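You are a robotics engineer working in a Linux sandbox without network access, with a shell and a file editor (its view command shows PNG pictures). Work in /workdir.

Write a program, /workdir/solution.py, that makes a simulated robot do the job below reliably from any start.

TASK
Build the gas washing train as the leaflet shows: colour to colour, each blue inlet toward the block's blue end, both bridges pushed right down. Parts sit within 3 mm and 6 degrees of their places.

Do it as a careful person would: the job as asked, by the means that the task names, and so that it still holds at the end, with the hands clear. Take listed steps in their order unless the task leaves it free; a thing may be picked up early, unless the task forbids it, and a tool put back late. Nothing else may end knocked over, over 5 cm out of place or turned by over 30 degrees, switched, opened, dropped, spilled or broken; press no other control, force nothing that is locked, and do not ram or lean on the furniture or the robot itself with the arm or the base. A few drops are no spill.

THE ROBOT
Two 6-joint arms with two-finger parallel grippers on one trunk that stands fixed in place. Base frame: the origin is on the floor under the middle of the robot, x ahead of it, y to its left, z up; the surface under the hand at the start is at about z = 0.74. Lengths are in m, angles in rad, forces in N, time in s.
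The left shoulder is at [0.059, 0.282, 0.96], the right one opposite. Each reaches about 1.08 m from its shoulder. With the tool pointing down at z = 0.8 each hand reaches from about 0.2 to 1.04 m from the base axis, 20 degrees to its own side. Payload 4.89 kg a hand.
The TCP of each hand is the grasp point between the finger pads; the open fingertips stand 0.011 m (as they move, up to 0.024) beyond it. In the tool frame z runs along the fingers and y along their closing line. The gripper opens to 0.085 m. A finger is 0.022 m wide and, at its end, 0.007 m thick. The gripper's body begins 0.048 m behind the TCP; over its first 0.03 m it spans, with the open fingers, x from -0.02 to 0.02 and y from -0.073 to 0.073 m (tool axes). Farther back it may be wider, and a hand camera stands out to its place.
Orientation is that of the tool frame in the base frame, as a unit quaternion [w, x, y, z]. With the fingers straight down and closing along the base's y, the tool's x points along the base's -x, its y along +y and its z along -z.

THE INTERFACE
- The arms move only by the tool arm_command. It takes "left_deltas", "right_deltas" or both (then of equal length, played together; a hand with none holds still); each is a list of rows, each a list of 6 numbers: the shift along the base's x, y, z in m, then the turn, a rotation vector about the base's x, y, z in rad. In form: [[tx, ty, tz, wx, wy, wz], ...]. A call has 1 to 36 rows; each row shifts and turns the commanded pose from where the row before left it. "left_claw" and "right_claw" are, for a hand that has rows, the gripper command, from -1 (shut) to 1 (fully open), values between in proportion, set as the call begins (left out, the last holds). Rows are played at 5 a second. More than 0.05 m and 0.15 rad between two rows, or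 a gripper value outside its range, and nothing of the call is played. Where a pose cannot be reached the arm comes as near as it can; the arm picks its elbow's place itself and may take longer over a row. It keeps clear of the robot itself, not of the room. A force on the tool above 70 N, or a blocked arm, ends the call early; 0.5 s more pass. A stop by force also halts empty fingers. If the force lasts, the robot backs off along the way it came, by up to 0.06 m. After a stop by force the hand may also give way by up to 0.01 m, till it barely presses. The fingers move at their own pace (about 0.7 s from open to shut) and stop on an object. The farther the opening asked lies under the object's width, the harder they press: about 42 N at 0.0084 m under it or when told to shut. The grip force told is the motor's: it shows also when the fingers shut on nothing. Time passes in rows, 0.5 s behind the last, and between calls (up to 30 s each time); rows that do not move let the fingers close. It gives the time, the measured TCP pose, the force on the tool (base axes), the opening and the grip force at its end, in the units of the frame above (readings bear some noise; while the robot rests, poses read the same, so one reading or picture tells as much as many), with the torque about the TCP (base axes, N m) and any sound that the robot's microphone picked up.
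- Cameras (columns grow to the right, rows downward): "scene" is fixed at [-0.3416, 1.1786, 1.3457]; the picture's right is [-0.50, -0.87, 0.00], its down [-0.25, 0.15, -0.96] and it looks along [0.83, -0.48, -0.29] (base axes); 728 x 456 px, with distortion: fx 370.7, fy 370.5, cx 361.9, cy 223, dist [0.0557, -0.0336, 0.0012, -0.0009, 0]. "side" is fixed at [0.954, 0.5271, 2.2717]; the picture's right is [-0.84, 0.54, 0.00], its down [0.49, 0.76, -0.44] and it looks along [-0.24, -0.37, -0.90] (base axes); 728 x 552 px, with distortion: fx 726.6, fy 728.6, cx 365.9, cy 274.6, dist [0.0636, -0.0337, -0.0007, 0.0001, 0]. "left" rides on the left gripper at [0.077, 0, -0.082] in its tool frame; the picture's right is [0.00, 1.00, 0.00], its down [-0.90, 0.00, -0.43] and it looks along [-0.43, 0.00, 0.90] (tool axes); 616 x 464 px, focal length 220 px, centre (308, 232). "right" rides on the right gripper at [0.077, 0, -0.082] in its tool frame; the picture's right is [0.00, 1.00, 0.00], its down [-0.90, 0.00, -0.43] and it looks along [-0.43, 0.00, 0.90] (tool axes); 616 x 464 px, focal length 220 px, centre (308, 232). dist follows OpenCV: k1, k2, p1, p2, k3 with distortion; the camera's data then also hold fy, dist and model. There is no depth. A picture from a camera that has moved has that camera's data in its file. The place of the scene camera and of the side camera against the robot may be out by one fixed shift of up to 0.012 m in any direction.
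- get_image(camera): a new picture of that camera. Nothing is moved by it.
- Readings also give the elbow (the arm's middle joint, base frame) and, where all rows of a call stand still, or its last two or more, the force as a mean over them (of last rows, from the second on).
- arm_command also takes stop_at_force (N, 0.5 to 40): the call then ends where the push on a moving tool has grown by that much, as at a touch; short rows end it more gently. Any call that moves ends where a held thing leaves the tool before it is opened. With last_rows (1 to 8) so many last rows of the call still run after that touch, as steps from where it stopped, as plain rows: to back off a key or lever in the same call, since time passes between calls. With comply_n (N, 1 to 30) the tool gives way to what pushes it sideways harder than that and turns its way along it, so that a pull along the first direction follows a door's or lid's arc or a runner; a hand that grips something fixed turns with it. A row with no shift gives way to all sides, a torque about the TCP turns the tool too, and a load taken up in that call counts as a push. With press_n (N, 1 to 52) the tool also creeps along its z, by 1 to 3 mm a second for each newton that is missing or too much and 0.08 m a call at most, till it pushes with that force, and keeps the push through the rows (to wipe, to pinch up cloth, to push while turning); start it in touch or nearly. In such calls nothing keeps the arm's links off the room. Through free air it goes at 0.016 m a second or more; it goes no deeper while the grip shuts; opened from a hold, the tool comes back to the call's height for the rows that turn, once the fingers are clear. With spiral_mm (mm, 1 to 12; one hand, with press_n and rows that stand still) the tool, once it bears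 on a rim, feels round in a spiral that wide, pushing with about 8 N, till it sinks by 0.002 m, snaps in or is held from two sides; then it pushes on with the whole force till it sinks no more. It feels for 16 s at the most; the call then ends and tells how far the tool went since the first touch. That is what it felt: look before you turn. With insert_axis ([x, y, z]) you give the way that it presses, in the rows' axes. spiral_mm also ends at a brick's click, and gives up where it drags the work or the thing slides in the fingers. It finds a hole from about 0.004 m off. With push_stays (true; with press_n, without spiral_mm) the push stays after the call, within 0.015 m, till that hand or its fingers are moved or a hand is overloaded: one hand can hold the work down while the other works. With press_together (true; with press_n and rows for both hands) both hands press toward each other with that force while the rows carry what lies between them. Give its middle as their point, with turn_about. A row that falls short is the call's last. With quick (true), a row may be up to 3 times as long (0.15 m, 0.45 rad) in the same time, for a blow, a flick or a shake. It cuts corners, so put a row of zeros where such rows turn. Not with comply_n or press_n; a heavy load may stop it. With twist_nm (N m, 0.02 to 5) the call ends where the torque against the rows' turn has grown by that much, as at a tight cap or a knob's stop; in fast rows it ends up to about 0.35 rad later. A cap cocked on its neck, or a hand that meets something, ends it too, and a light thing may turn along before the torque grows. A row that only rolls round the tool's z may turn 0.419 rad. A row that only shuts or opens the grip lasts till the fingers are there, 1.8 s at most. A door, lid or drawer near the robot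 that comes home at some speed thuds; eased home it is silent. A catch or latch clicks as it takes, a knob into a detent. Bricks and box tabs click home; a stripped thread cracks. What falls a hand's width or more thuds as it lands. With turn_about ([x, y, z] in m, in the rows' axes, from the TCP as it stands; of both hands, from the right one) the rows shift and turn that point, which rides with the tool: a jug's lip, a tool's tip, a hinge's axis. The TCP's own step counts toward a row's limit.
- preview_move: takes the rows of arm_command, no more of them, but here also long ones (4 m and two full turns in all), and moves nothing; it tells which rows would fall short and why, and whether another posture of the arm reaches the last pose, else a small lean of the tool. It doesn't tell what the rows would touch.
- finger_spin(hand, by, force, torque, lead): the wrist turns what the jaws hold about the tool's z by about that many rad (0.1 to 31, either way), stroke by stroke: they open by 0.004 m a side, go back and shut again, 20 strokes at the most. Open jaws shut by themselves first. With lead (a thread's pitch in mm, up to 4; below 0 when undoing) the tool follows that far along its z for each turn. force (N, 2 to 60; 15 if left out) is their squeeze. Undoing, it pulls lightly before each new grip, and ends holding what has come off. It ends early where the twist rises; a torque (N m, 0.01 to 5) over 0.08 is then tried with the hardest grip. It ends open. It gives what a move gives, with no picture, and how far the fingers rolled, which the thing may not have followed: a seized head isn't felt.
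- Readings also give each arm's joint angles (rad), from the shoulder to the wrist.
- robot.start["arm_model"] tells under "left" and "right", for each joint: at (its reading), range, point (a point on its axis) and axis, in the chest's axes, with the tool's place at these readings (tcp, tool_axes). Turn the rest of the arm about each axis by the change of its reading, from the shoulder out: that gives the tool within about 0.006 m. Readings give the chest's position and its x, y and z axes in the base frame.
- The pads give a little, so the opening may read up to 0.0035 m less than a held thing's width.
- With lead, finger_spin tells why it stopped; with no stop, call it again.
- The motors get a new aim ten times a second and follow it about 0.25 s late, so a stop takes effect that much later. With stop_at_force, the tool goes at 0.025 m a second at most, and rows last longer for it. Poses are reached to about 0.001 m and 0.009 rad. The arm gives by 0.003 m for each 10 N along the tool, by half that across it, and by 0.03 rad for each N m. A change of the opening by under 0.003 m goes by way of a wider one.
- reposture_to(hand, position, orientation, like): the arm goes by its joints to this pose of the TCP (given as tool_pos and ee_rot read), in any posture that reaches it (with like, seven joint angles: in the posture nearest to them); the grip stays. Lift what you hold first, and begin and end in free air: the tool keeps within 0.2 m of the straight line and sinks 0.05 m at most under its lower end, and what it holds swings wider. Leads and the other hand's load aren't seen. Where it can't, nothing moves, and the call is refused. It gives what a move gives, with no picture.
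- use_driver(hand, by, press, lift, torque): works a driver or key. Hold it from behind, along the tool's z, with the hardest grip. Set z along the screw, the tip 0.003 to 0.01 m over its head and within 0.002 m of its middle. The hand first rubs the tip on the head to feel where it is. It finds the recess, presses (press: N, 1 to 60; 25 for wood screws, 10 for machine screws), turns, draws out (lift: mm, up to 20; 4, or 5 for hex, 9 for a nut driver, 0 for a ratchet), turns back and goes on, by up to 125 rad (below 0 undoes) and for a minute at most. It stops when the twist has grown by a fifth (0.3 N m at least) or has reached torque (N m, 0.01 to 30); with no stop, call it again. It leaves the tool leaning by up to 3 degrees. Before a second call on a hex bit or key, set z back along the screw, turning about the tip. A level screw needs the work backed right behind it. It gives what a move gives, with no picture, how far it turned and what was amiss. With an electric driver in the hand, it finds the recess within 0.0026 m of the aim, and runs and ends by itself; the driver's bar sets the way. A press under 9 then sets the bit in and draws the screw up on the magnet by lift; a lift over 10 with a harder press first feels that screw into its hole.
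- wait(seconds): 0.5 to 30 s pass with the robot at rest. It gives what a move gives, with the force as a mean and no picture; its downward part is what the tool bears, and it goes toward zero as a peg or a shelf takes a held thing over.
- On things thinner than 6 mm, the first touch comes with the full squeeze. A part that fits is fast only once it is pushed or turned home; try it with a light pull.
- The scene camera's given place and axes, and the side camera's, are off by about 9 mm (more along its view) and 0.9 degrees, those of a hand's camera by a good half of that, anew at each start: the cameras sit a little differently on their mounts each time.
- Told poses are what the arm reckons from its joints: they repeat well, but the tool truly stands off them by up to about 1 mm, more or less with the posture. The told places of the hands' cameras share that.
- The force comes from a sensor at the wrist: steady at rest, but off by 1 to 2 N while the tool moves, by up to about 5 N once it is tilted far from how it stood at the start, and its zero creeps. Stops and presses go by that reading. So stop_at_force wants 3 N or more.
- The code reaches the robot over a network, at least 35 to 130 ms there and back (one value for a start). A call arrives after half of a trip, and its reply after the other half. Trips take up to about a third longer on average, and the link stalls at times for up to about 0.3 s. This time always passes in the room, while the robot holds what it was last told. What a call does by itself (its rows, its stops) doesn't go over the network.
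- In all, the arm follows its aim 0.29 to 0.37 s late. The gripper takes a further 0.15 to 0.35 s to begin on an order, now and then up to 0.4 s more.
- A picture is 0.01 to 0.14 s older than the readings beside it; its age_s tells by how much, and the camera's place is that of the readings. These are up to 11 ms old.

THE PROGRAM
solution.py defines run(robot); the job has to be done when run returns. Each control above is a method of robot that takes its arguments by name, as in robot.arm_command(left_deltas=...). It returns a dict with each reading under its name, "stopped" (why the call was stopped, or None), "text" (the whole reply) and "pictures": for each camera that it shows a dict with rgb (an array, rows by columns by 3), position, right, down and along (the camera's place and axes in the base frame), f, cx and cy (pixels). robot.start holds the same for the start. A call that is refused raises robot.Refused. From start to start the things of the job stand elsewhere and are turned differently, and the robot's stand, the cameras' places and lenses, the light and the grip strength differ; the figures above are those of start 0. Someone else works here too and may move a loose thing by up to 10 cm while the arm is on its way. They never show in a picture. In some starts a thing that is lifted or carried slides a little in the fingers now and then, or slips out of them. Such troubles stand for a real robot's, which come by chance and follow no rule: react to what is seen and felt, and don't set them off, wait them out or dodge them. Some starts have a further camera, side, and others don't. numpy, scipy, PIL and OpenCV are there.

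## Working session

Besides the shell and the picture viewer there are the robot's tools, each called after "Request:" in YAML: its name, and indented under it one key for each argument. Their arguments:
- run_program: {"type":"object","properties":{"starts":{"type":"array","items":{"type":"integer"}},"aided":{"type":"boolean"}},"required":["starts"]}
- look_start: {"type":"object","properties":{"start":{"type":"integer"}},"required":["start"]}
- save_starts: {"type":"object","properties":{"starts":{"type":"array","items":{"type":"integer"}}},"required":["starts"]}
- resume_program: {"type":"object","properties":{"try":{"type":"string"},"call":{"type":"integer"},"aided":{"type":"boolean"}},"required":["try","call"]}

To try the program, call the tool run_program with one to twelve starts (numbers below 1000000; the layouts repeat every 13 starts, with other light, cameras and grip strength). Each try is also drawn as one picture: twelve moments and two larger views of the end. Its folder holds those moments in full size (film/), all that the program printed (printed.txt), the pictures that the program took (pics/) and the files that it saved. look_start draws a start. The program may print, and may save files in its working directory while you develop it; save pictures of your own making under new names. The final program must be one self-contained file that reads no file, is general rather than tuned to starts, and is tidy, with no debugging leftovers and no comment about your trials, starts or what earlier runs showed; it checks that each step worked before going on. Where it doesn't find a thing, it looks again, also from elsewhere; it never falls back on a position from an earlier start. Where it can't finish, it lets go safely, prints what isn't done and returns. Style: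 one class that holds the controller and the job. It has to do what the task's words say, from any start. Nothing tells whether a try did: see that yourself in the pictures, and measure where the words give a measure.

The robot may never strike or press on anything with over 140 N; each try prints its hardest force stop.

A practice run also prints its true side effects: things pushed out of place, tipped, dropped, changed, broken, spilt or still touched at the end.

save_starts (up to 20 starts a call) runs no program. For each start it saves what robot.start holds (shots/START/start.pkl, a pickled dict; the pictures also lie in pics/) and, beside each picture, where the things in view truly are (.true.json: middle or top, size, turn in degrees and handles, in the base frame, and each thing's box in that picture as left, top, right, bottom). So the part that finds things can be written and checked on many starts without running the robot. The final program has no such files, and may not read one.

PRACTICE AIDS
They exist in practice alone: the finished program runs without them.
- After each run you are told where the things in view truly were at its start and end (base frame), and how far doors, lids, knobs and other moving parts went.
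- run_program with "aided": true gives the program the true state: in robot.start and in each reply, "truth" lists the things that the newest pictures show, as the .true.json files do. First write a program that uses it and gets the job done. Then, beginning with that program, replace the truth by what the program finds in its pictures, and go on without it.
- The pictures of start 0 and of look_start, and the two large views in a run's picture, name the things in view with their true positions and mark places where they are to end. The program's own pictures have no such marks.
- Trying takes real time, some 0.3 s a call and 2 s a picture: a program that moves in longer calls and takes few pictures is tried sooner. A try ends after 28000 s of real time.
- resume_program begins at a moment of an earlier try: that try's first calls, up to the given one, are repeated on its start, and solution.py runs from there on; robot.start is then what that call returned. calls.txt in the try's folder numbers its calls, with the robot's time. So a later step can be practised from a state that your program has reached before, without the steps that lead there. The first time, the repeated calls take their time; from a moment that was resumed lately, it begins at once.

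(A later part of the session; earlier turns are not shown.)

```bash
cd /workdir; sed -n 1,380p dev/main.py
```

```text
from scipy.spatial import ConvexHull
from space import *

HANDS = ("left", "right")


class GasTrain:
    """The controller and the job. A step that fails raises RuntimeError; the job then looks again and goes on."""

    def __init__(self, robot):
        self.robot, self.reading = robot, robot.start
        chest = np.array(robot.start["chest position"])
        self.arms = {hand: arm_of(robot.start["arm_model"][hand], chest) for hand in HANDS}
        self.trims = {hand: np.eye(4) for hand in HANDS}
        self.gains = {hand: [] for hand in HANDS}
        self.calibrated = set()
        self.hand = "right"
        self.table = TABLE
        self.held = None
        self.views = [self.view_of(hand, robot.start["pictures"][hand]) for hand in HANDS]
        self.room_points = [point for hand in HANDS for point in
                            (self.shoulder(hand), self.tool(hand)[:3, 3], self.parked(hand)[:3, 3])]
        self.block, self.rack, self.leaflet = block_model(), rack_model(), leaflet_model()
        self.bottles = [bottle_model(colour) for colour in COLOURS]
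        self.heads = [head_model(colour) for colour in COLOURS]
        self.bridges = [bridge_model(), bridge_model()]
        self.loose = self.bottles + self.heads + self.bridges
        for part in self.loose:
            part.handles, part.failed, part.adjusted, part.checked, part.lost = handles_of(part), [], 0, False, False
        self.barred = {hand: np.zeros((0, 6)) for hand in HANDS}
        self.table_points, self.doubts, self.sides = [], [], np.zeros((0, 3))
        self.chance = np.random.default_rng(0)

    def note(self, *words):
        pass

    # Readings and pictures

    def tool(self, hand=None):
        hand = hand or self.hand
        w, x, y, z = self.reading[f"{hand}_ee_rot"]
        return frame(Rotation.from_quat([x, y, z, w]).as_matrix(), self.reading[f"{hand}_tool_pos"])

    def shoulder(self, hand=None):
        arm = self.arms[hand or self.hand]
        return arm.base * arm.mirror

    def hands(self):
        """Both hands, first the one nearer to the block."""
        return sorted(HANDS, key=lambda hand: np.linalg.norm(self.shoulder(hand) - self.block.pose[:3, 3]))

    def width(self, hand=None):
        return float(np.clip(self.reading[f"{hand or self.hand}_width"], 0, OPEN))

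    def view_of(self, hand, picture):
        self.gains[hand].append(white_gains(picture["rgb"]))
        view = new_view(picture, self.trims[hand], np.median(self.gains[hand][:10], axis=0))
        fingers = placed(self.tool(hand)[None], np.vstack([finger_spheres(self.width(hand)), PALM]))[0]
        mask_out(view, fingers, 1 * MM if hand in self.calibrated else 7 * MM)
        return view

    def picture(self):
        view = self.view_of(self.hand, self.robot.get_image(camera=self.hand)["pictures"][self.hand])
        view.tool = view.told @ invert(CAMERA_MOUNT)
        if self.held:
            self.held.part.pose = view.tool @ self.held.grip
        self.views = self.views[-15:] + [view]
        return view

    def known(self, *but):
        parts = [self.block, self.rack, self.leaflet] + self.loose
        return [part for part in parts if part.pose is not None and not any(part is other for other in but)]

    def holds(self, part):
        return self.held is not None and self.held.part is part

    # Room to move

    def parked(self, hand):
        return frame(tool_down(0), self.shoulder(hand) + (0.3, 0, 0.2))

    def in_room(self, skeleton, spheres):
        """Which postures keep near the things and the robot, and off what may stand beside the table.

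        A side of the table that faces away from the robot counts as a wall. Where the table runs on out of sight,
        the arm goes no farther along beside it than the things stand."""
        things = np.array(self.table_points + [part.pose[:3, 3] for part in self.known()]).reshape(-1, 3)
        hull = ConvexHull(np.vstack([self.room_points, things])[:, :2]).equations
        good = np.all(beyond(skeleton[:, [3, 5]], hull).max(2) < (0.2, 0.1), axis=1)
        outside = beyond(spheres, self.sides) + spheres[..., 3:] > -4 * MM
        walls = np.all(beyond(np.array([self.shoulder(hand) for hand in HANDS]), self.sides) < 0, axis=0)
        good &= ~outside[..., walls].any((1, 2))
        if len(self.sides) == 3:
            onward = -self.sides[:, :2].sum(0)
            too_far = spheres[..., :2] @ onward + spheres[..., 3] > (things[:, :2] @ onward).max() + 0.07
            good &= ~np.any(too_far & outside.any(2), axis=1)
        return good

    def free(self, poses, hand=None):
        """Which tool poses the arm can take, clear of the robot itself and above the known part of the room."""
        hand = hand or self.hand
        arm, other = self.arms[hand], HANDS[hand == "left"]
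        joints = joints_for(arm, poses)
        good = within_reach(arm, joints)
        good &= np.abs(joints[:, None] - self.barred[hand]).max(2).min(1, initial=1) > 0.1
        good &= (np.hypot(*(poses[:, :2, 3] - self.shoulder(hand)[:2]).T) > 0.2) | (poses[:, 2, 3] < arm.base[2] + 0.02)
        poses, skeleton = poses[good], arm_shape(arm, joints[good])[1]
        links, body, fingers = link_spheres(skeleton), placed(poses, GRIPPER_BODY), placed(poses, FINGER_SPAN)
        column = np.array([[np.r_[self.shoulder(hand) - Z * drop, 0.075] for drop in (0, 0.06, 0.12, 0.18)]])
        waiting = (self.tool(other) if hand == self.hand else self.parked(other))[None]
        neighbour = np.hstack([link_spheres(arm_shape(self.arms[other], joints_for(self.arms[other], waiting))[1]),
                               placed(waiting, np.vstack([GRIPPER_BODY, FINGER_SPAN]))])
        own = np.min([gaps_between(np.hstack([body, fingers, links[:, 15:]]), links[:, :8]) - 0.04,
                      gaps_between(np.hstack([body, fingers]), column) - 0.04,
                      gaps_between(body[:, 5:], links[:, 8:16]) - 0.015,
                      gaps_between(np.hstack([body[:, 4:], fingers, links[:, 10:]]), neighbour[:, 10:]) - 0.03], axis=0)
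        at_trunk = (np.hypot(*skeleton[:, 4, :2].T) < 0.25) & (skeleton[:, 4, 2] < arm.base[2] - 0.08)
        good[good] = (own > 0) & ~at_trunk & self.in_room(skeleton, np.hstack([links[:, 8:], body, fingers]))
        return good

    def gaps(self, poses, obstacles, width, hand=None, load=None):
        """The least gap between the arm, with its gripper and load, and the obstacles or the table at each pose."""
        arm = self.arms[hand or self.hand]
        links = link_spheres(arm_shape(arm, joints_for(arm, poses))[1])
        carried = [placed(poses @ load.grip, load.part.skin)] if load else []
        spheres = np.hstack([placed(poses, gripper_spheres(width)), links[:, 8:]] + carried)
        return clearance(spheres, obstacles, self.table)

    def plain_ways(self, start, goal, load, hand):
        """Stops for going straight, then up, across and down, the lowest way first, then by roundabout ways."""
        def raised(rise, inward, aside=0 * Z):
            ends = np.array([shift(aside) @ start, goal])
            toward = (self.shoulder(hand) - ends[:, :3, 3]) * (1, 1, 0)
            room = ramp(np.linalg.norm(toward, axis=1, keepdims=True), 0.35, 0.6)
            ends[:, :3, 3] += unit(toward) * np.minimum(inward, room)
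            ends[:, 2, 3] = np.maximum(ends[:, 2, 3], ends[:, 2, 3].min() + rise)
            return ends

        yield np.array([start, goal])
        ways = itertools.product((0.025, 0.05, 0.075, 0.1, 0.125, 0.16, 0.21, 0.28, 0.36), (0, 0.05, 0.12, -0.08))
        for way in sorted(ways, key=lambda way: way[0] + abs(way[1]) * (2 if load else 0.5)):
            yield np.array([start, *raised(*way), goal])
        for rise, inward, order in itertools.product((0.1, 0.2), (0, 0.12), (1, -1)):
            first, last = raised(rise, inward)
            turning, rest = joints_for(self.arms[hand], np.array([first, last]))[::order]
            yield np.array([start, first, arm_shape(self.arms[hand], np.r_[turning[0], rest[1:]])[0], last, goal])
        for rise, aside in itertools.product((0.12, 0.2), np.vstack([ring(8) * 0.025, ring(8) * 0.08])):
            yield np.array([start, shift(aside) @ start, *raised(rise, 0, aside), goal])

    def careful_ways(self, start, goal, load):
        """Stops that take a load round things and change its height at one spot, ordered by the harm of a fall."""
        def level(pose, height, aside=0 * Z):
            return shift(Z * (height - pose[2, 3]) + aside) @ pose

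        def gaps_at(points):
            spheres = np.pad(points.reshape(-1, 1, 3), ((0, 0), (0, 0), (0, 1)))
            return clearance(spheres, obstacles, far=0.06).reshape(points.shape[:-1])

        obstacles, back = obstacles_of(self.known(load.part)), (start - goal)[:3, 3] * (1, 1, 0)
        spots = np.vstack([ring(14) * radius for radius in (0.08, 0.12, 0.18)]
                          + [0 * Z, back / 2 + ring(14) * 0.16, back + ring(8) * 0.09])
        ways = np.array([[start, level(start, first), level(goal, first, spot), level(goal, last, spot),
                          level(goal, last), goal]
                         for first in start[2, 3] + np.array([0.005, 0.038, 0.065, 0.1, 0.14]) for spot in spots
                         for last in {goal[2, 3] + 0.01, goal[2, 3] + 0.04, max(first, goal[2, 3] + 0.04)}])
        for stop in (2, 3):
            ways = ways[self.free(ways[:, stop])]
            ways = ways[self.gaps(ways[:, stop], obstacles, load.width, load=load) > 0.012]
        skins = placed(ways.reshape(-1, 4, 4) @ load.grip, load.part.skin[::5])
        lows = np.c_[skins[..., :2].mean(1), skins[..., 2].min(1)].reshape(-1, 6, 3)
        lows = np.linspace(lows[:, :-1], lows[:, 1:], 9, axis=2)
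        crowded = ramp(gaps_at(lows * (1, 1, 0) + Z * (self.table + 8 * MM)), 0.06, 0.02)
        exposed = ramp(beyond(lows, self.sides).max(3, initial=-1), -0.13, -0.03)
        falls = lows[..., 2] - self.table + 0.03
        harms = falls * (1 + 3 * crowded + 3 * exposed) + 10 * ramp(gaps_at(lows), 0.012, 0)
        lengths = np.maximum(np.linalg.norm(np.diff(ways[..., :3, 3], axis=1), axis=2),
                             0.3 * np.abs(np.diff(joints_for(self.arms[self.hand], ways), axis=1)).max(2))
        return ways[np.argsort(np.sum(harms.mean(2) * lengths, axis=1))[:200]]

    def route(self, start, goal, width, load=None, hand=None, preferred=(), narrow=False):
        """Tool poses along the first way from one pose to another that clears everything well, or None.

        With narrow, the least tight of the other ways will do, taken slowly."""
        def steps(joints, stride):
            legs = [sweep(arm, a, b, stride) for a, b in zip(joints, joints[1:]) if np.abs(a - b).max() > 1e-6]
            return np.vstack([start[None]] + legs)

        hand = hand or self.hand
        arm, obstacles = self.arms[hand], obstacles_of(self.known(load.part if load else None))
        skin = placed(load.grip[None], load.part.skin[::5]) if load else []
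        carried = np.vstack([FINGER_SPAN, GRIPPER_BODY, *skin])
        headroom, stride = (CARRY_HEIGHT, 0.025) if load else (TRAVEL_HEIGHT, 0.036)
        tight = []
        for stops in itertools.chain(preferred, self.plain_ways(start, goal, load, hand)):
            joints = joints_for(arm, stops)
            if not np.isfinite(joints).all():
                continue
            legs = [sweep(arm, a, b, 0.012) for a, b in zip(joints, joints[1:])]
            poses = np.vstack(legs)
            run = np.r_[0, np.cumsum(np.linalg.norm(step_between(poses[:-1], poses[1:]) * STEP_SCALE, axis=1))]
            bottoms = placed(poses, carried) @ (0, 0, 1, -1) - self.table
            aside = np.min([np.hypot(*(poses - end)[:, :2, 3].T) for end in (start, goal)], axis=0)
            if np.any(bottoms.min(1) < np.minimum(aside - 0.04, headroom)):
                continue
            free = self.free(poses, hand)
            trespass = run[~free].max(initial=0)
            if trespass > (0.03 if free[0] else 0.3):
                continue
            gaps = self.gaps(poses, obstacles, width, hand, load)
            if len(legs) > 1:
                run = np.clip(run, run[len(legs[0]) * 2 // 3], run[-len(legs[-1]) * 2 // 3]) + 0.3 * run
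            wanted = np.minimum(gaps[0] + 0.08 * (run - run[0]), gaps[-1] + 0.08 * (run[-1] - run)) - 2 * MM
            shortfall = np.max(np.minimum(wanted, 0.02) - gaps)
            if shortfall <= 0 and trespass <= 0.03:
                return steps(joints, stride)
            if narrow and np.all(gaps >= np.minimum(wanted, 7 * MM)):
                tight.append((trespass + 5 * shortfall, joints))
        return steps(min(tight, key=lambda way: way[0])[1], 0.012) if tight else None

    # Moves

    def follow(self, poses, width=None, **options):
        """Plays the steps between the poses; tells whether the move ran to its end."""
        rows = step_between(poses[:-1], poses[1:]).tolist() + [[0.0] * 6]
        if width is not None:
            options[f"{self.hand}_claw"] = float(np.clip(2 * width / OPEN - 1, -1, 1))
        for first in range(0, len(rows), 36):
            self.reading = self.robot.arm_command(**{f"{self.hand}_deltas": rows[first:first + 36]}, **options)
            if self.reading["stopped"]:
                return False
        return True

    def legs(self, poses):
        """Parts a way before each stretch on which a load would strike something, had it slid down in the fingers."""
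        if not self.held:
            return [poses]
        part, carried = self.held.part, poses @ self.held.grip
        sunk = np.hstack([placed(shift(-Z * drop) @ carried, part.skin[::3]) for drop in (0.015, 0.03, 0.045)])
        close = clearance(sunk, obstacles_of(self.known(part)))[1:] < 0.01
        stops = np.flatnonzero(close & ~np.r_[False, close[:-1]])
        return [poses[first:last + 1] for first, last in zip([0, *stops], [*stops, len(poses) - 1])]

    def travel(self, goal, width=None):
        preferred = self.careful_ways(self.tool(), goal, self.held) if self.held else ()
        opening, stopped = self.width(), False
        poses = self.route(self.tool(), goal, max(opening, width or 0), self.held, preferred=preferred, narrow=True)
        if poses is None:
            raise RuntimeError("no free way for the arm")
        for leg in self.legs(poses):
            stopped = stopped or not self.follow(leg, width)
            if self.held and self.width() < opening - 3 * MM:
                raise RuntimeError(f"the {self.held.part.name} has slipped on its way")
        misses = np.linalg.norm(step_between(self.tool(), poses) * STEP_SCALE, axis=1)
        if stopped or misses[-1] > 0.008:
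            self.barred[self.hand] = np.vstack([self.barred[self.hand], joints_for(self.arms[self.hand], goal)])
            back = poses[np.argmin(misses)::-1][:4]
            self.follow(np.vstack([straight(self.tool(), back[0], 0.03), back[1:]]))
            raise RuntimeError("the arm did not arrive")

    def park(self):
        self.travel(self.parked(self.hand))

    def use(self, hand):
        """Makes this the working hand; the other one waits beside its shoulder."""
        if hand != self.hand:
            self.park()
            self.hand = hand
        if hand not in self.calibrated:
            self.calibrate()

    # Looking

    def viewpoint(self, target, rotation, distance):
        camera = rotation @ CAMERA_MOUNT[:3, :3]
        return frame(camera, target - camera[:, 2] * distance) @ invert(CAMERA_MOUNT)

    def circle(self, target, pitches):
        """Pictures of a place from several sides, from above everything that may stand on the table."""
        views = []
        outward = (target - self.shoulder()) * (1, 1, 0)
        target = target - outward + unit(outward) * np.clip(np.linalg.norm(outward), 0.36, 0.72)
        yaws = np.arctan2(outward[1], outward[0]) + np.linspace(-2.2, 2.2, len(pitches))
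        joints = joints_for(self.arms[self.hand], self.tool())
        poses = []
        for yaw, pitch in zip(yaws, pitches):
            options = np.array([self.viewpoint(target, tool_down(yaw, pitch + extra), 0.3)
                                for extra in (0, 0.15, -0.15, 0.3)])
            along = options[:, :3, :3] @ CAMERA_MOUNT[:3, 2]
            options[:, :3, 3] += along * ((self.table + SURVEY_HEIGHT - options[:, 2, 3]) / along[:, 2])[:, None]
            if self.held:
                options = np.vstack([options @ shift(Y * aside) for aside in (0.17, -0.17)])
            poses += list(options[self.free(options)][:1])
        rolls = joints_for(self.arms[self.hand], np.array(poses).reshape(-1, 4, 4))[:, 5]
        if len(poses) and abs(rolls[-1] - joints[5]) < abs(rolls[0] - joints[5]):
            poses.reverse()
        for pose in poses:
            if self.route(self.tool(), pose, self.width() if self.held else OPEN, self.held, narrow=True) is None:
                continue
            self.travel(pose, None if self.held else OPEN)
            views.append(self.picture())
            if self.held:
                mask_out(views[-1], placed(self.held.part.pose[None], self.held.part.skin)[0], 5 * MM)
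        return views

    def lookouts(self, part, hand):
        """Free tool poses from which a hand sees a part from nearby or, failing that, at a slant from farther off."""
        target = apply(part.pose, part.anchor)
        nearby, slanting = ((-0.15, 0.1, 0.35), (0.19, 0.235, 0.29)), ((-0.55, -0.35, -0.15), (0.235, 0.29, 0.35))
        for pitches, distances in (nearby, slanting):
            options = itertools.product(np.radians(np.arange(0, 360, 20)), pitches, distances)
            poses = np.array([self.viewpoint(target, tool_down(yaw, pitch), far) for yaw, pitch, far in options])
            poses = poses[self.free(poses, hand) & (poses[:, 2, 3] > self.table + 0.145)]
            poses = poses[self.gaps(poses, obstacles_of(self.known()), self.width(hand), hand) > 0.025]
            if len(poses) > 5:
                break
        return poses

    def close_ups(self, part):
        """Yields pictures of a part from nearby, each from another side."""
        target, arm, poses = apply(part.pose, part.anchor), self.arms[self.hand], self.lookouts(part, self.hand)
        eyes = (poses @ CAMERA_MOUNT)[:, :3, 3]
        spots = apply(part.pose, np.vstack([sign.points for sign in part.signs if sign.weight > 0]))
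        spots[:, 2] += 3 * MM
        costs = np.array([3 * hidden(eye, spots, self.known(part)).mean() + 6 * np.linalg.norm(eye - target)
                          for eye in eyes])
        sights = unit(eyes - target)
        costs += 2 * ramp(np.abs(sights @ part.pose[:3, 2]), 0.8, 1)
        costs += 1.5 * ramp(np.abs(sights @ part.pose[:3, 1]), 0.35, 0) * (part.kind == "bridge")
        while np.isfinite(costs).any():
            index = np.argmin(costs + 0.25 * np.abs(joints_for(arm, poses) - joints_for(arm, self.tool())).max(1))
            costs[index] = np.inf
            if self.route(self.tool(), poses[index], self.width(), narrow=True) is not None:
                self.travel(poses[index])
                yield self.picture()
                costs += 3 * ramp(sights @ sights[index], 0.7, 0.95)

    def find_standing(self, part, views, near, reach, slack=None):
        """Searches the views for the block, the rack or the leaflet; tells whether it is there."""
        trials = [moved(part, guess, slack) for guess in
                  standing_guesses(part, views, np.maximum(near - reach, (0.1, -np.inf, 0)), near + reach)]
        for trial in trials:
            trial.pose[2, 3] = self.table
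            refine([trial], views, self.known(part), (7, 4, 2, 1.5))
        best = max(trials, key=lambda trial: trial.support * (trial.samples > 100), default=None)
        self.note("standing", best)
        if best is None or best.samples <= 100 or best.support < part.needs:
            return False
        part.pose = upright(np.r_[best.pose[:2, 3], self.table], yaw_of(best.pose))
        return True

    def fitted(self, part, guess, views, reaches=(4, 2.5, 1.5, 1.5)):
        """The part's pose that suits the views best near a guess, with .support 0 if it cannot lie there."""
        others = self.known(part)
        trial = moved(part, guess, np.r_[ANY_POSE[:5], FREE * (part.kind != "bottle")])
        seated = any(near_pose(guess, seat) for seat in self.seats(part))
        if tilt_of(guess) < 0.06 and (part.kind == "bottle" or seated):
            trial = moved(part, upright(guess[:3, 3], yaw_of(guess)), part.settled)
        refine([trial], views, others, reaches)
        if part.kind != "head" and tilt_of(trial.pose) > 0.9:
            flipped = moved(trial, trial.pose @ frame(turn(X * np.pi), 2 * part.anchor * Z))
            refine([flipped], views, others, reaches[1:])
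            for option in (trial, flipped) if part.kind == "bridge" else ():
                bow = placed(option.pose[None], np.pad(part.solids[4].skin, ((0, 0), (0, 1))))
                option.support -= 0.2 * ramp(clearance(bow, obstacles_of(others), self.table)[0], 2 * MM, 10 * MM)
            trial = max(trial, flipped, key=lambda option: option.support)
        sunk = clearance(placed(trial.pose[None], part.skin), [], self.table)[0] < -4 * MM
        off_table = np.any(beyond(apply(trial.pose, part.anchor), self.sides) > 0.03)
        if sunk or off_table or trial.samples < 20 or tilt_of(trial.pose) > 2.2:
            trial.support = 0.0
        return trial

    def find_loose(self, parts, views, near, reach):
        """Searches the views round a place for these parts; those that are not there lose their pose."""
        earlier = [part.pose for part in parts]
        for part in parts:
            part.pose = None
        volume = tone_volume(views, self.known(), np.r_[near[:2] - reach, self.table + 2 * MM],
                             np.r_[near[:2] + reach, self.table + 0.175])
        for part, before in zip(parts, earlier):
            guesses = [pose for pose in [before] + self.seats(part) if pose is not None]
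```

```bash
cd /workdir; sed -n 381,740p dev/main.py
```

```text
            if part.kind == "bottle":
                guesses += upright_guesses(part, volume, self.table, 2)
            elif part.kind == "head":
                guesses += upright_guesses(part, volume, self.table + 0.1, 1)
                guesses += upright_guesses(part, volume, self.table + (SOCKET_FLOOR + BOTTLE_TOP) * MM, 1)
            guesses += tumbled_guesses(part, volume, self.table, 6 if part.kind == "head" else 12)
            trials = [self.fitted(part, guess, views) for guess in guesses]
            trials = [trial for trial in trials if trial.support > part.needs and self.apart(trial, self.known())]
            if part.kind == "bridge" and all(bridge.pose is None for bridge in self.bridges):
                trials = [trial for trial in trials if any(self.apart(trial, [other]) for other in trials)] or trials
            best = max(trials, key=lambda trial: trial.support * min(trial.samples / 150, 1) ** 0.3, default=None)
            part.pose, part.checked, part.lost = best and best.pose, False, False
            self.note("found", best or part)

    def apart(self, part, others):
        """Whether none of the part's coloured pieces lies inside an opaque piece of another thing."""
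        spots = apply(part.pose, [body.centre for body in part.solids if body.tone == part.tone] or [part.anchor])
        thin = [body for other in others for body in other.solids if body.clear or body.radius < 12 * MM]
        return clearance(np.pad(spots, ((0, 0), (0, 1)))[None], obstacles_of(others, thin))[0] > 3 * MM

    def bundle(self, views, parts):
        """Fits the camera's mount and the poses of these things to the views, all together."""
        parts = [part for part in parts if part.pose is not None and not self.holds(part)]
        trials = [moved(part, part.pose, (5 * MM,) * 3 + (0.05,) * 3) for part in parts]
        for trial in trials:
            if trial.kind in ("block", "rack", "bottle") and tilt_of(trial.pose) < 0.02:
                trial.slack = STANDING * (1, 1, trial.kind != "block", 1, 1, trial.kind != "bottle")
        refine(trials, views, self.known(*parts), (4, 3, 2, 1.5, 1.5), self.trims[self.hand])
        for part, trial in zip(parts, trials):
            if trial.support > part.needs:
                part.pose = trial.pose
        self.note("bundled", step_between(np.eye(4), self.trims[self.hand]) * 1000, [round(float(t.support), 2) for t in trials])

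    def calibrate(self):
        """Finds how the camera really sits on the hand, from the block seen from several sides."""
        middle = self.block.pose[:3, 3] + Z * BLOCK_TOP * MM
        views = self.circle(middle, (0.2, -0.15, 0.2, -0.15, 0.2))
        views += self.circle(middle + unit((self.shoulder() - middle) * (1, 1, 0)) * 0.18, (0, 0.1, 0))
        trial, trim = moved(self.block, self.block.pose, (FREE, FREE, FREE, 0, 0, FREE)), self.trims[self.hand]
        refine([trial], views, self.known(self.block), (12, 8, 5, 3, 2, 1.5), trim)
        if abs(trial.pose[2, 3] - self.table) < 8 * MM:
            trial.pose[2, 3], trial.slack[2] = self.table, 0
        refine([trial], views, self.known(self.block), (4, 2, 1.5, 1.5), trim)
        self.note("calibrated", trial, step_between(np.eye(4), trim) * 1000, len(views))
        if trial.support < 0.75 or len(views) < 3:
            trim[:] = np.eye(4)
            raise RuntimeError("the block is not where it was seen")
        self.block.pose, self.table = trial.pose, trial.pose[2, 3]
        self.calibrated.add(self.hand)
        self.bundle(views, self.known(self.leaflet))

    def find_block(self):
        """Looks for the block with both hands, if need be turning them and moving them to other places."""
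        rough = (FREE, FREE, 0.01, 0.02, 0.02, FREE)
        for yaw in (None, 0.0, -1.2, 1.2, -2.4, 2.4):
            for hand in HANDS[::-1]:
                self.hand = hand
                pose = frame(tool_down(yaw or 0), np.r_[self.tool()[:2, 3], self.table + SURVEY_HEIGHT + 0.06])
                if yaw is not None and self.route(self.tool(), pose, OPEN) is not None:
                    self.travel(pose)
                view = self.picture()
                if self.find_standing(self.block, [view], view.told[:3, 3], 0.75, rough):
                    return
        raise RuntimeError("the block is not to be seen")

    def survey(self):
        """Finds everything afresh, from above the block and the rack and, if parts are missing, from elsewhere."""
        self.views, before = [], self.block.pose
        train = [part for part in self.loose if self.entered(part) and not self.holds(part)]
        if self.hand in self.calibrated:
            self.circle(self.block.pose[:3, 3], (0.1, 0, 0.1, 0))
        if not self.views or not self.find_standing(self.block, self.views, self.block.pose[:3, 3], 0.3):
            self.calibrated.clear()
            self.find_block()
            self.views, (near, self.hand) = [], self.hands()
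            self.use(near)
        for part in train:
            part.pose = self.block.pose @ invert(before) @ part.pose
        middle = self.block.pose[:3, 3]
        found = self.find_standing(self.rack, self.views, middle, 0.6)
        if len(self.sides) < 3:
            self.sides = table_sides(self.views, np.array([part.pose[:3, 3] for part in self.known()]), self.table)
            self.note("sides", self.sides.ravel() * 1000)
        if found:
            self.circle(self.rack.pose[:3, 3] + Z * 0.03, (0, 0, 0, 0))
            self.find_standing(self.rack, self.views, self.rack.pose[:3, 3], 0.15)
            middle = (middle + self.rack.pose[:3, 3]) / 2
        self.find_standing(self.leaflet, self.views, middle, 0.8)
        self.bundle(self.views, [self.block, self.rack])
        sought = [part for part in self.loose if not self.holds(part) and (part.lost or not self.entered(part))]
        last_seen = [part.pose for part in sought]
        self.find_loose(sought, self.views, middle, 0.55)
        self.bundle(self.views, self.known(self.leaflet))
        places = [pose[:3, 3] for part, pose in zip(sought, last_seen) if part.pose is None and pose is not None]
        for place in places + list(middle + ring(4) * 0.2):
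            missing = [part for part in self.loose if part.pose is None]
            if missing:
                views = self.circle(np.r_[place[:2], self.table], (0.1, 0, 0.1, 0))
                self.find_loose(missing, views or self.views, place, 0.35)
        self.table_points += [part.pose[:3, 3] for part in self.known()]

    def doubt(self, part, view):
        """Gives up the step for a thing that is not seen in its place, unless a fresh look has just confirmed it."""
        sighting = np.r_[part.pose[:3, 3] / (3 * MM), view.told[:3, 3] / 0.03]
        if all(np.abs(sighting - earlier).max() > 1 for earlier in self.doubts):
            self.doubts.append(sighting)
            raise RuntimeError(f"the {part.name} has moved")

    def align(self, views):
        """Measures the block anew in these views, and moves what stands in it along."""
        block = self.block
        trial = moved(block, block.pose, (0.5 * MM, 0.5 * MM, 0.1 * MM, 0, 0, 0.004))
        refine([trial], views, self.known(block), (3, 2, 1.5))
        self.note("   block", trial)
        if trial.support > 0.35:
            change = trial.pose @ invert(block.pose)
            for part in [block] + [part for part in self.loose if self.entered(part) and not self.holds(part)]:
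                part.pose = change @ part.pose
        elif trial.samples > 100:
            self.doubt(block, views[-1])

    def confirm(self, views, near, *but):
        """Makes sure that the things round a place are still where they were."""
        for part in self.known(self.leaflet, *but):
            if np.linalg.norm(part.pose[:3, 3] - near) < 0.35 and not self.entered(part):
                trial = moved(part, part.pose, (2 * MM,) * 3 + (0.02,) * 3)
                refine([trial], views, self.known(part), (3, 2, 1.5))
                if trial.samples > (14 if part.kind == "bottle" else 50) and trial.support < 0.25:
                    self.note("moved", trial)
                    self.doubt(part, views[-1])

    def inspect(self, part):
        """Measures a part from close by, with more pictures and a search if need be, and checks its neighbours."""
        looks, views, before = self.close_ups(part), [], part.pose
        for count in (1 if part.kind == "bottle" and tilt_of(part.pose) < 0.05 else 2, 2):
            views += itertools.islice(looks, count)
            if self.entered(part):
                self.align(views)
            best = self.fitted(part, part.pose, views, (7, 4, 2.5, 1.5, 1.5))
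            self.note("measure", best)
            if best.support > part.needs + 0.1:
                part.pose = best.pose
                break
        else:
            self.find_loose([part], views, apply(before, part.anchor), 0.14)
        if part.pose is None:
            part.pose, part.lost = before, True
            raise RuntimeError(f"the {part.name} is not where it was")
        part.checked = True
        self.confirm(views, part.pose[:3, 3], part)

    # Where the parts belong

    def pairs(self):
        """The neighbouring heads that are on their bottles."""
        return [pair for pair in zip(self.heads, self.heads[1:]) if all(map(self.entered, pair))]

    def seats(self, part):
        """The poses in which a part is in its place; a bridge has one for each pair of heads."""
        if part.kind == "bridge":
            return [span(first.pose[:3, 3], second.pose[:3, 3], BRIDGE_SEAT * MM) for first, second in self.pairs()]
        height = SOCKET_FLOOR + BOTTLE_TOP * (part.kind == "head")
        return [self.block.pose @ shift(np.array([(COLOURS.index(part.colour) - 1) * PITCH, 0, height]) * MM)]

    def seat(self, part):
        """The place that a part is in or, failing that, the first one that is vacant."""
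        seats = self.seats(part)
        if part.kind == "bridge":
            other = self.bridges[part is self.bridges[0]]
            seats = [seat for seat in seats if not near_pose(other.pose, seat)]
        return min(seats, key=lambda seat: not near_pose(part.pose, seat), default=None)

    def entered(self, part):
        return hasattr(part, "entries") and part.pose is not None and near_pose(part.pose, self.seat(part))

    def hosts(self, part):
        """The loose parts that a part goes into or onto."""
        if part.kind == "bridge":
            return min(self.pairs(), key=lambda pair: sum(np.sum((head.pose - part.pose)[:2, 3] ** 2) for head in pair))
        return [bottle for bottle in self.bottles if part.kind == "head" and bottle.colour == part.colour]

    def covered(self, part):
        return any(host is part for other in self.loose if self.entered(other) for host in self.hosts(other))

    def errors(self, part):
        """How far a part is off its place: sideways, in height, in tilt and in its turn."""
        offset = invert(self.seat(part)) @ part.pose
        period = {"bottle": 1e-6, "head": 2 * np.pi, "bridge": np.pi}[part.kind]
        return np.array([np.hypot(*offset[:2, 3]), abs(offset[2, 3]), tilt_of(offset),
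                         abs((yaw_of(offset) + period / 2) % period - period / 2)])

    def in_place(self, part):
        """A part is set right once if it is off by more than its own close limits; then the job's tolerance holds."""
        if not part.checked or self.holds(part) or not self.entered(part):
            return False
        return self.covered(part) or np.all(self.errors(part) < (TOLERANCE if part.adjusted else part.limits))

    # Planning

    def exits(self, part):
        """Ways, as lists of shifts, by which a part comes free of what it rests on or stands in."""
        obstacles, axis = obstacles_of(self.known(part)), part.pose[:3, 2]
        resting = piece_gaps(placed(part.pose[None], part.skin), obstacles)[:, 0]
        standing = tilt_of(part.pose) < 0.3
        held = standing and resting.min() < -2.5 * MM
        ways = [[axis * 0.15]] if held else [[Z * 0.15], [unit(axis + Z) * 0.15]]
        ways += [[Z * 0.006, Z * 0.006 + out * far, Z * 0.15 + out * far] for far in (0.025, 0.06)
                 for out in ([axis] * (not standing) + list(ring(8))) * (not held)]
        found = []
        for way in ways:
            shifts = np.vstack([np.linspace(a, b, int(np.linalg.norm(b - a) / 0.005) + 2)[1:]
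                                for a, b in zip([0 * Z] + way, way)])
            gaps = piece_gaps(placed(np.array([shift(step) @ part.pose for step in shifts]), part.skin), obstacles)
            allowed = np.where(held & (resting < -2.5 * MM), -1, np.minimum(resting - 1.5 * MM, 1.5 * MM))
            clear = np.flatnonzero((gaps.min(0) > 0.012) & (shifts[:, 2] > 0.018))
            end = clear[0] + 1 if len(clear) else len(shifts)
            scraping = np.max(allowed[:, None] - gaps[:, :end], initial=0)
            found.append(Record(shifts=shifts[:end], cost=0.3 * len(way) + scraping / (2 * MM)))
        return sorted(found, key=lambda way: way.cost)[:4]

    def stroke_costs(self, hand, poses, width, opening, shifts, obstacles):
        """What it costs to reach these gripping poses with open fingers and to move from them with shut ones."""
        costs = np.where(lean_of(poses) < MOST_LEAN, lean_of(poses) ** 2, np.inf)
        gaps = np.ones(len(poses))
        stations = [(poses @ shift(-Z * back), opening) for back in (0, BACK_OFF, 0.02, 0.045)]
        stations += [(shift(step) @ poses, width) for step in [0 * Z] + list(shifts[::-max(len(shifts) // 4, 1)])]
        for station, gape in stations:
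            live = np.flatnonzero(np.isfinite(costs) & (gaps > 1 * MM))
            costs[live[~self.free(station[live], hand)]] = np.inf
            live = live[np.isfinite(costs[live])]
            gaps[live] = np.minimum(gaps[live], self.gaps(station[live], obstacles, gape, hand))
        return costs + tightness(gaps)

    def picks(self, part, hand, handles, exits):
        """The grips by which a hand can take a part where it is, the best first."""
        obstacles, picks = obstacles_of(self.known(part)), []
        for grip in handles:
            poses, best = part.pose @ grip.poses, {}
            for way, (spare, extra) in itertools.product(exits, ((0.016, 0), (0.008, 0.4))):
                least = grip.costs + way.cost + extra
                worth_trying = np.flatnonzero([index not in best or best[index].cost > cost + 1.2
                                               for index, cost in enumerate(least)])
                costs = self.stroke_costs(hand, poses[worth_trying], grip.width, grip.width + spare, way.shifts,
                                          obstacles)
                for index, cost in zip(worth_trying, costs + least[worth_trying]):
                    if cost < (best[index].cost if index in best else np.inf):
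                        best[index] = Record(part=part, hand=hand, cost=cost, width=grip.width, exit=way.shifts,
                                             opening=grip.width + spare, grip=invert(grip.poses[index]),
                                             basis=grip.frames[index], fits=grip.fits[index])
            picks += best.values()
        for pick in picks:
            pick.cost += sum(1.5 for tried in part.failed if np.abs(tried - pick.grip)[:3, :3].max() < 0.35)
        return sorted(picks, key=lambda pick: pick.cost)

    def pairings(self, picks, goals, goal_costs, entry):
        """Yields (pick, goal) for which the part can also be put down, the cheapest first."""
        if not picks or not len(goals):
            return
        part, hand = picks[0].part, picks[0].hand
        skip = self.hosts(part)[0].solids[1:] if part.kind == "head" else ()
        obstacles = obstacles_of(self.known(part), skip)
        poses = (goals[None] @ invert(np.array([pick.grip for pick in picks]))[:, None]).reshape(-1, 4, 4)
        starts = joints_for(self.arms[hand], part.pose @ invert(np.array([pick.grip for pick in picks])))
        ends = joints_for(self.arms[hand], poses)
        swings = np.nan_to_num(np.abs(ends.reshape(len(picks), -1, 6) - starts[:, None]).max(2), nan=99)
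        base = (np.array([pick.cost for pick in picks])[:, None] + goal_costs + 0.05 * swings).ravel()
        widths = np.repeat([pick.width for pick in picks], len(goals))
        order = np.argsort(base + lean_of(poses) ** 2)
        order = order[((lean_of(poses) < MOST_LEAN) & within_reach(self.arms[hand], ends))[order]]
        shifts = np.linspace(0, entry, 5)[1:, None] * Z
        for first in range(0, min(len(order), 6000), 500):
            batch = order[first:first + 500]
            costs = base[batch]
            for width in np.unique(widths[batch]):
                same = widths[batch] == width
                costs[same] += self.stroke_costs(hand, poses[batch[same]], width, width + 0.01, shifts, obstacles)
            for index in np.argsort(costs)[:min(np.isfinite(costs).sum(), 25)]:
                pick, goal = divmod(batch[index], len(goals))
                yield altered(picks[pick], cost=costs[index], goal=goals[goal], entry=entry, turn=None)

    def connected(self, plan):
        """Whether the arm has free ways to the part, unless it holds it already, and from there to above its goal."""
        grip = plan.part.pose @ invert(plan.grip)
        goal = shift(Z * plan.entry) @ plan.goal @ invert(plan.grip)
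        if self.route(shift(plan.exit[-1]) @ grip, goal, plan.width, plan, plan.hand, narrow=bool(self.held)) is None:
            return False
        hover = grip @ shift(-Z * BACK_OFF)
        return bool(self.held) or self.route(self.tool(plan.hand), hover, plan.opening, hand=plan.hand) is not None

    def plan_fitting(self, part, picks):
        """A plan that takes the part to its place; a head may go in turned, to be set right afterwards."""
        yaws = np.arange(0, 2 * np.pi, np.pi if part.kind == "bridge" else np.pi / 12)
        goals = np.array([self.seat(part) @ upright((0, 0, 0), yaw) for yaw in yaws])
        costs = (part.kind == "head") * (yaws > 0) * (0.8 - 0.1 * np.cos(yaws))
        plans = self.pairings([pick for pick in picks if pick.fits][:80], goals, costs, part.entries[0])
        plan = next((plan for plan in itertools.islice(plans, 40) if self.connected(plan)), None)
        if plan:
            plan.turn = yaw_of(invert(self.seat(part)) @ plan.goal)
        return plan

    def resting_places(self, part):
        """Poses on the table, near the things known to stand on it, in which a part can be left; and their costs."""
        corners = np.array(self.table_points)[:, :2]
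        spread = 0.1 if len(self.sides) > 2 else -0.04
        lines = [np.arange(low - 0.1, high + 0.1, 0.035) for low, high in zip(corners.min(0), corners.max(0))]
        spots = np.array(list(itertools.product(*lines)))
        spots = spots[beyond(spots, ConvexHull(corners).equations).max(1) < spread]
        margins = -beyond(spots, self.sides).max(1, initial=-1)
        rests = [frame(rotation, -rotation @ part.anchor * (1, 1, 0) - Z * (part.skin[:, :3] @ rotation[2]).min())
                 for rotation in resting_turns(part)]
        poses = np.array([upright((x, y, self.table), yaw) @ rest for x, y in spots[margins > 0.07] for rest in rests
                          for yaw in np.arange(12) * np.pi / 6]).reshape(-1, 4, 4)
        gaps = clearance(placed(poses, part.skin[::4]), obstacles_of(self.known(part)), far=0.07)
        costs = 2 * ramp(gaps, 0.07, 0.025) + 4 * ramp(gaps, 0.025, 0.01)
        costs += np.linalg.norm((poses - part.pose)[:, :2, 3], axis=1)
        costs += ramp(beyond(poses[:, :3, 3], self.sides).max(1, initial=-1), -0.14, -0.07)
        return poses[gaps > 0.01], costs[gaps > 0.01]

    def plan_setting_down(self, part, picks, onward):
        """A plan that moves a part to a free spot; with onward, one from where it can be fitted."""
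        poses, costs = self.resting_places(part)
        costs = costs + self.chance.uniform(0, 0.5, len(costs))
        chosen = np.argsort(costs)[:1500]
        poses[:, 2, 3] += 3 * MM * bool(self.held)
        start, plans, seen = part.pose, [], []
        entry = 0.11 if self.held and self.held.askew else 0.04
        for plan in itertools.islice(self.pairings(picks[:40], poses[chosen], costs[chosen], entry), 120):
            if any(np.array_equal(plan.goal, goal) for goal in seen) or not self.connected(plan):
                continue
            seen.append(plan.goal)
            if not onward:
                return plan
            part.pose = plan.goal
            handles = part.handles[:2 if part.kind == "bridge" else 1]
            after = self.plan_fitting(part, self.picks(part, self.hands()[0], handles, self.exits(part)[:1]))
            part.pose = start
            if after:
                plan.cost += after.cost
                plans.append(plan)
            if len(plans) > 4 or len(seen) > 30:
                break
        return min(plans, key=lambda plan: plan.cost, default=None)

    def plan(self, part):
        """The next transfer that brings a part nearer to its place; it has a .turn if it ends there."""
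        hands, exits = self.hands(), self.exits(part)
        for hand in hands:
            for handles, bearable in ((part.handles[:1], 3.6), (part.handles, 4.5)):
                picks = self.picks(part, hand, handles, exits)
                direct = self.plan_fitting(part, picks)
                if direct and direct.cost < bearable:
                    return direct
            detour = self.plan_setting_down(part, picks, True)
            if direct and (not detour or direct.cost < detour.cost):
                return direct
            if detour:
                return detour
        blockers = [other for other in self.loose if other.pose is not None and not self.entered(other)
                    and np.linalg.norm(other.pose[:3, 3] - part.pose[:3, 3]) < 0.15]
        blockers.sort(key=lambda other: np.linalg.norm(other.pose[:3, 3] - part.pose[:3, 3]))
```

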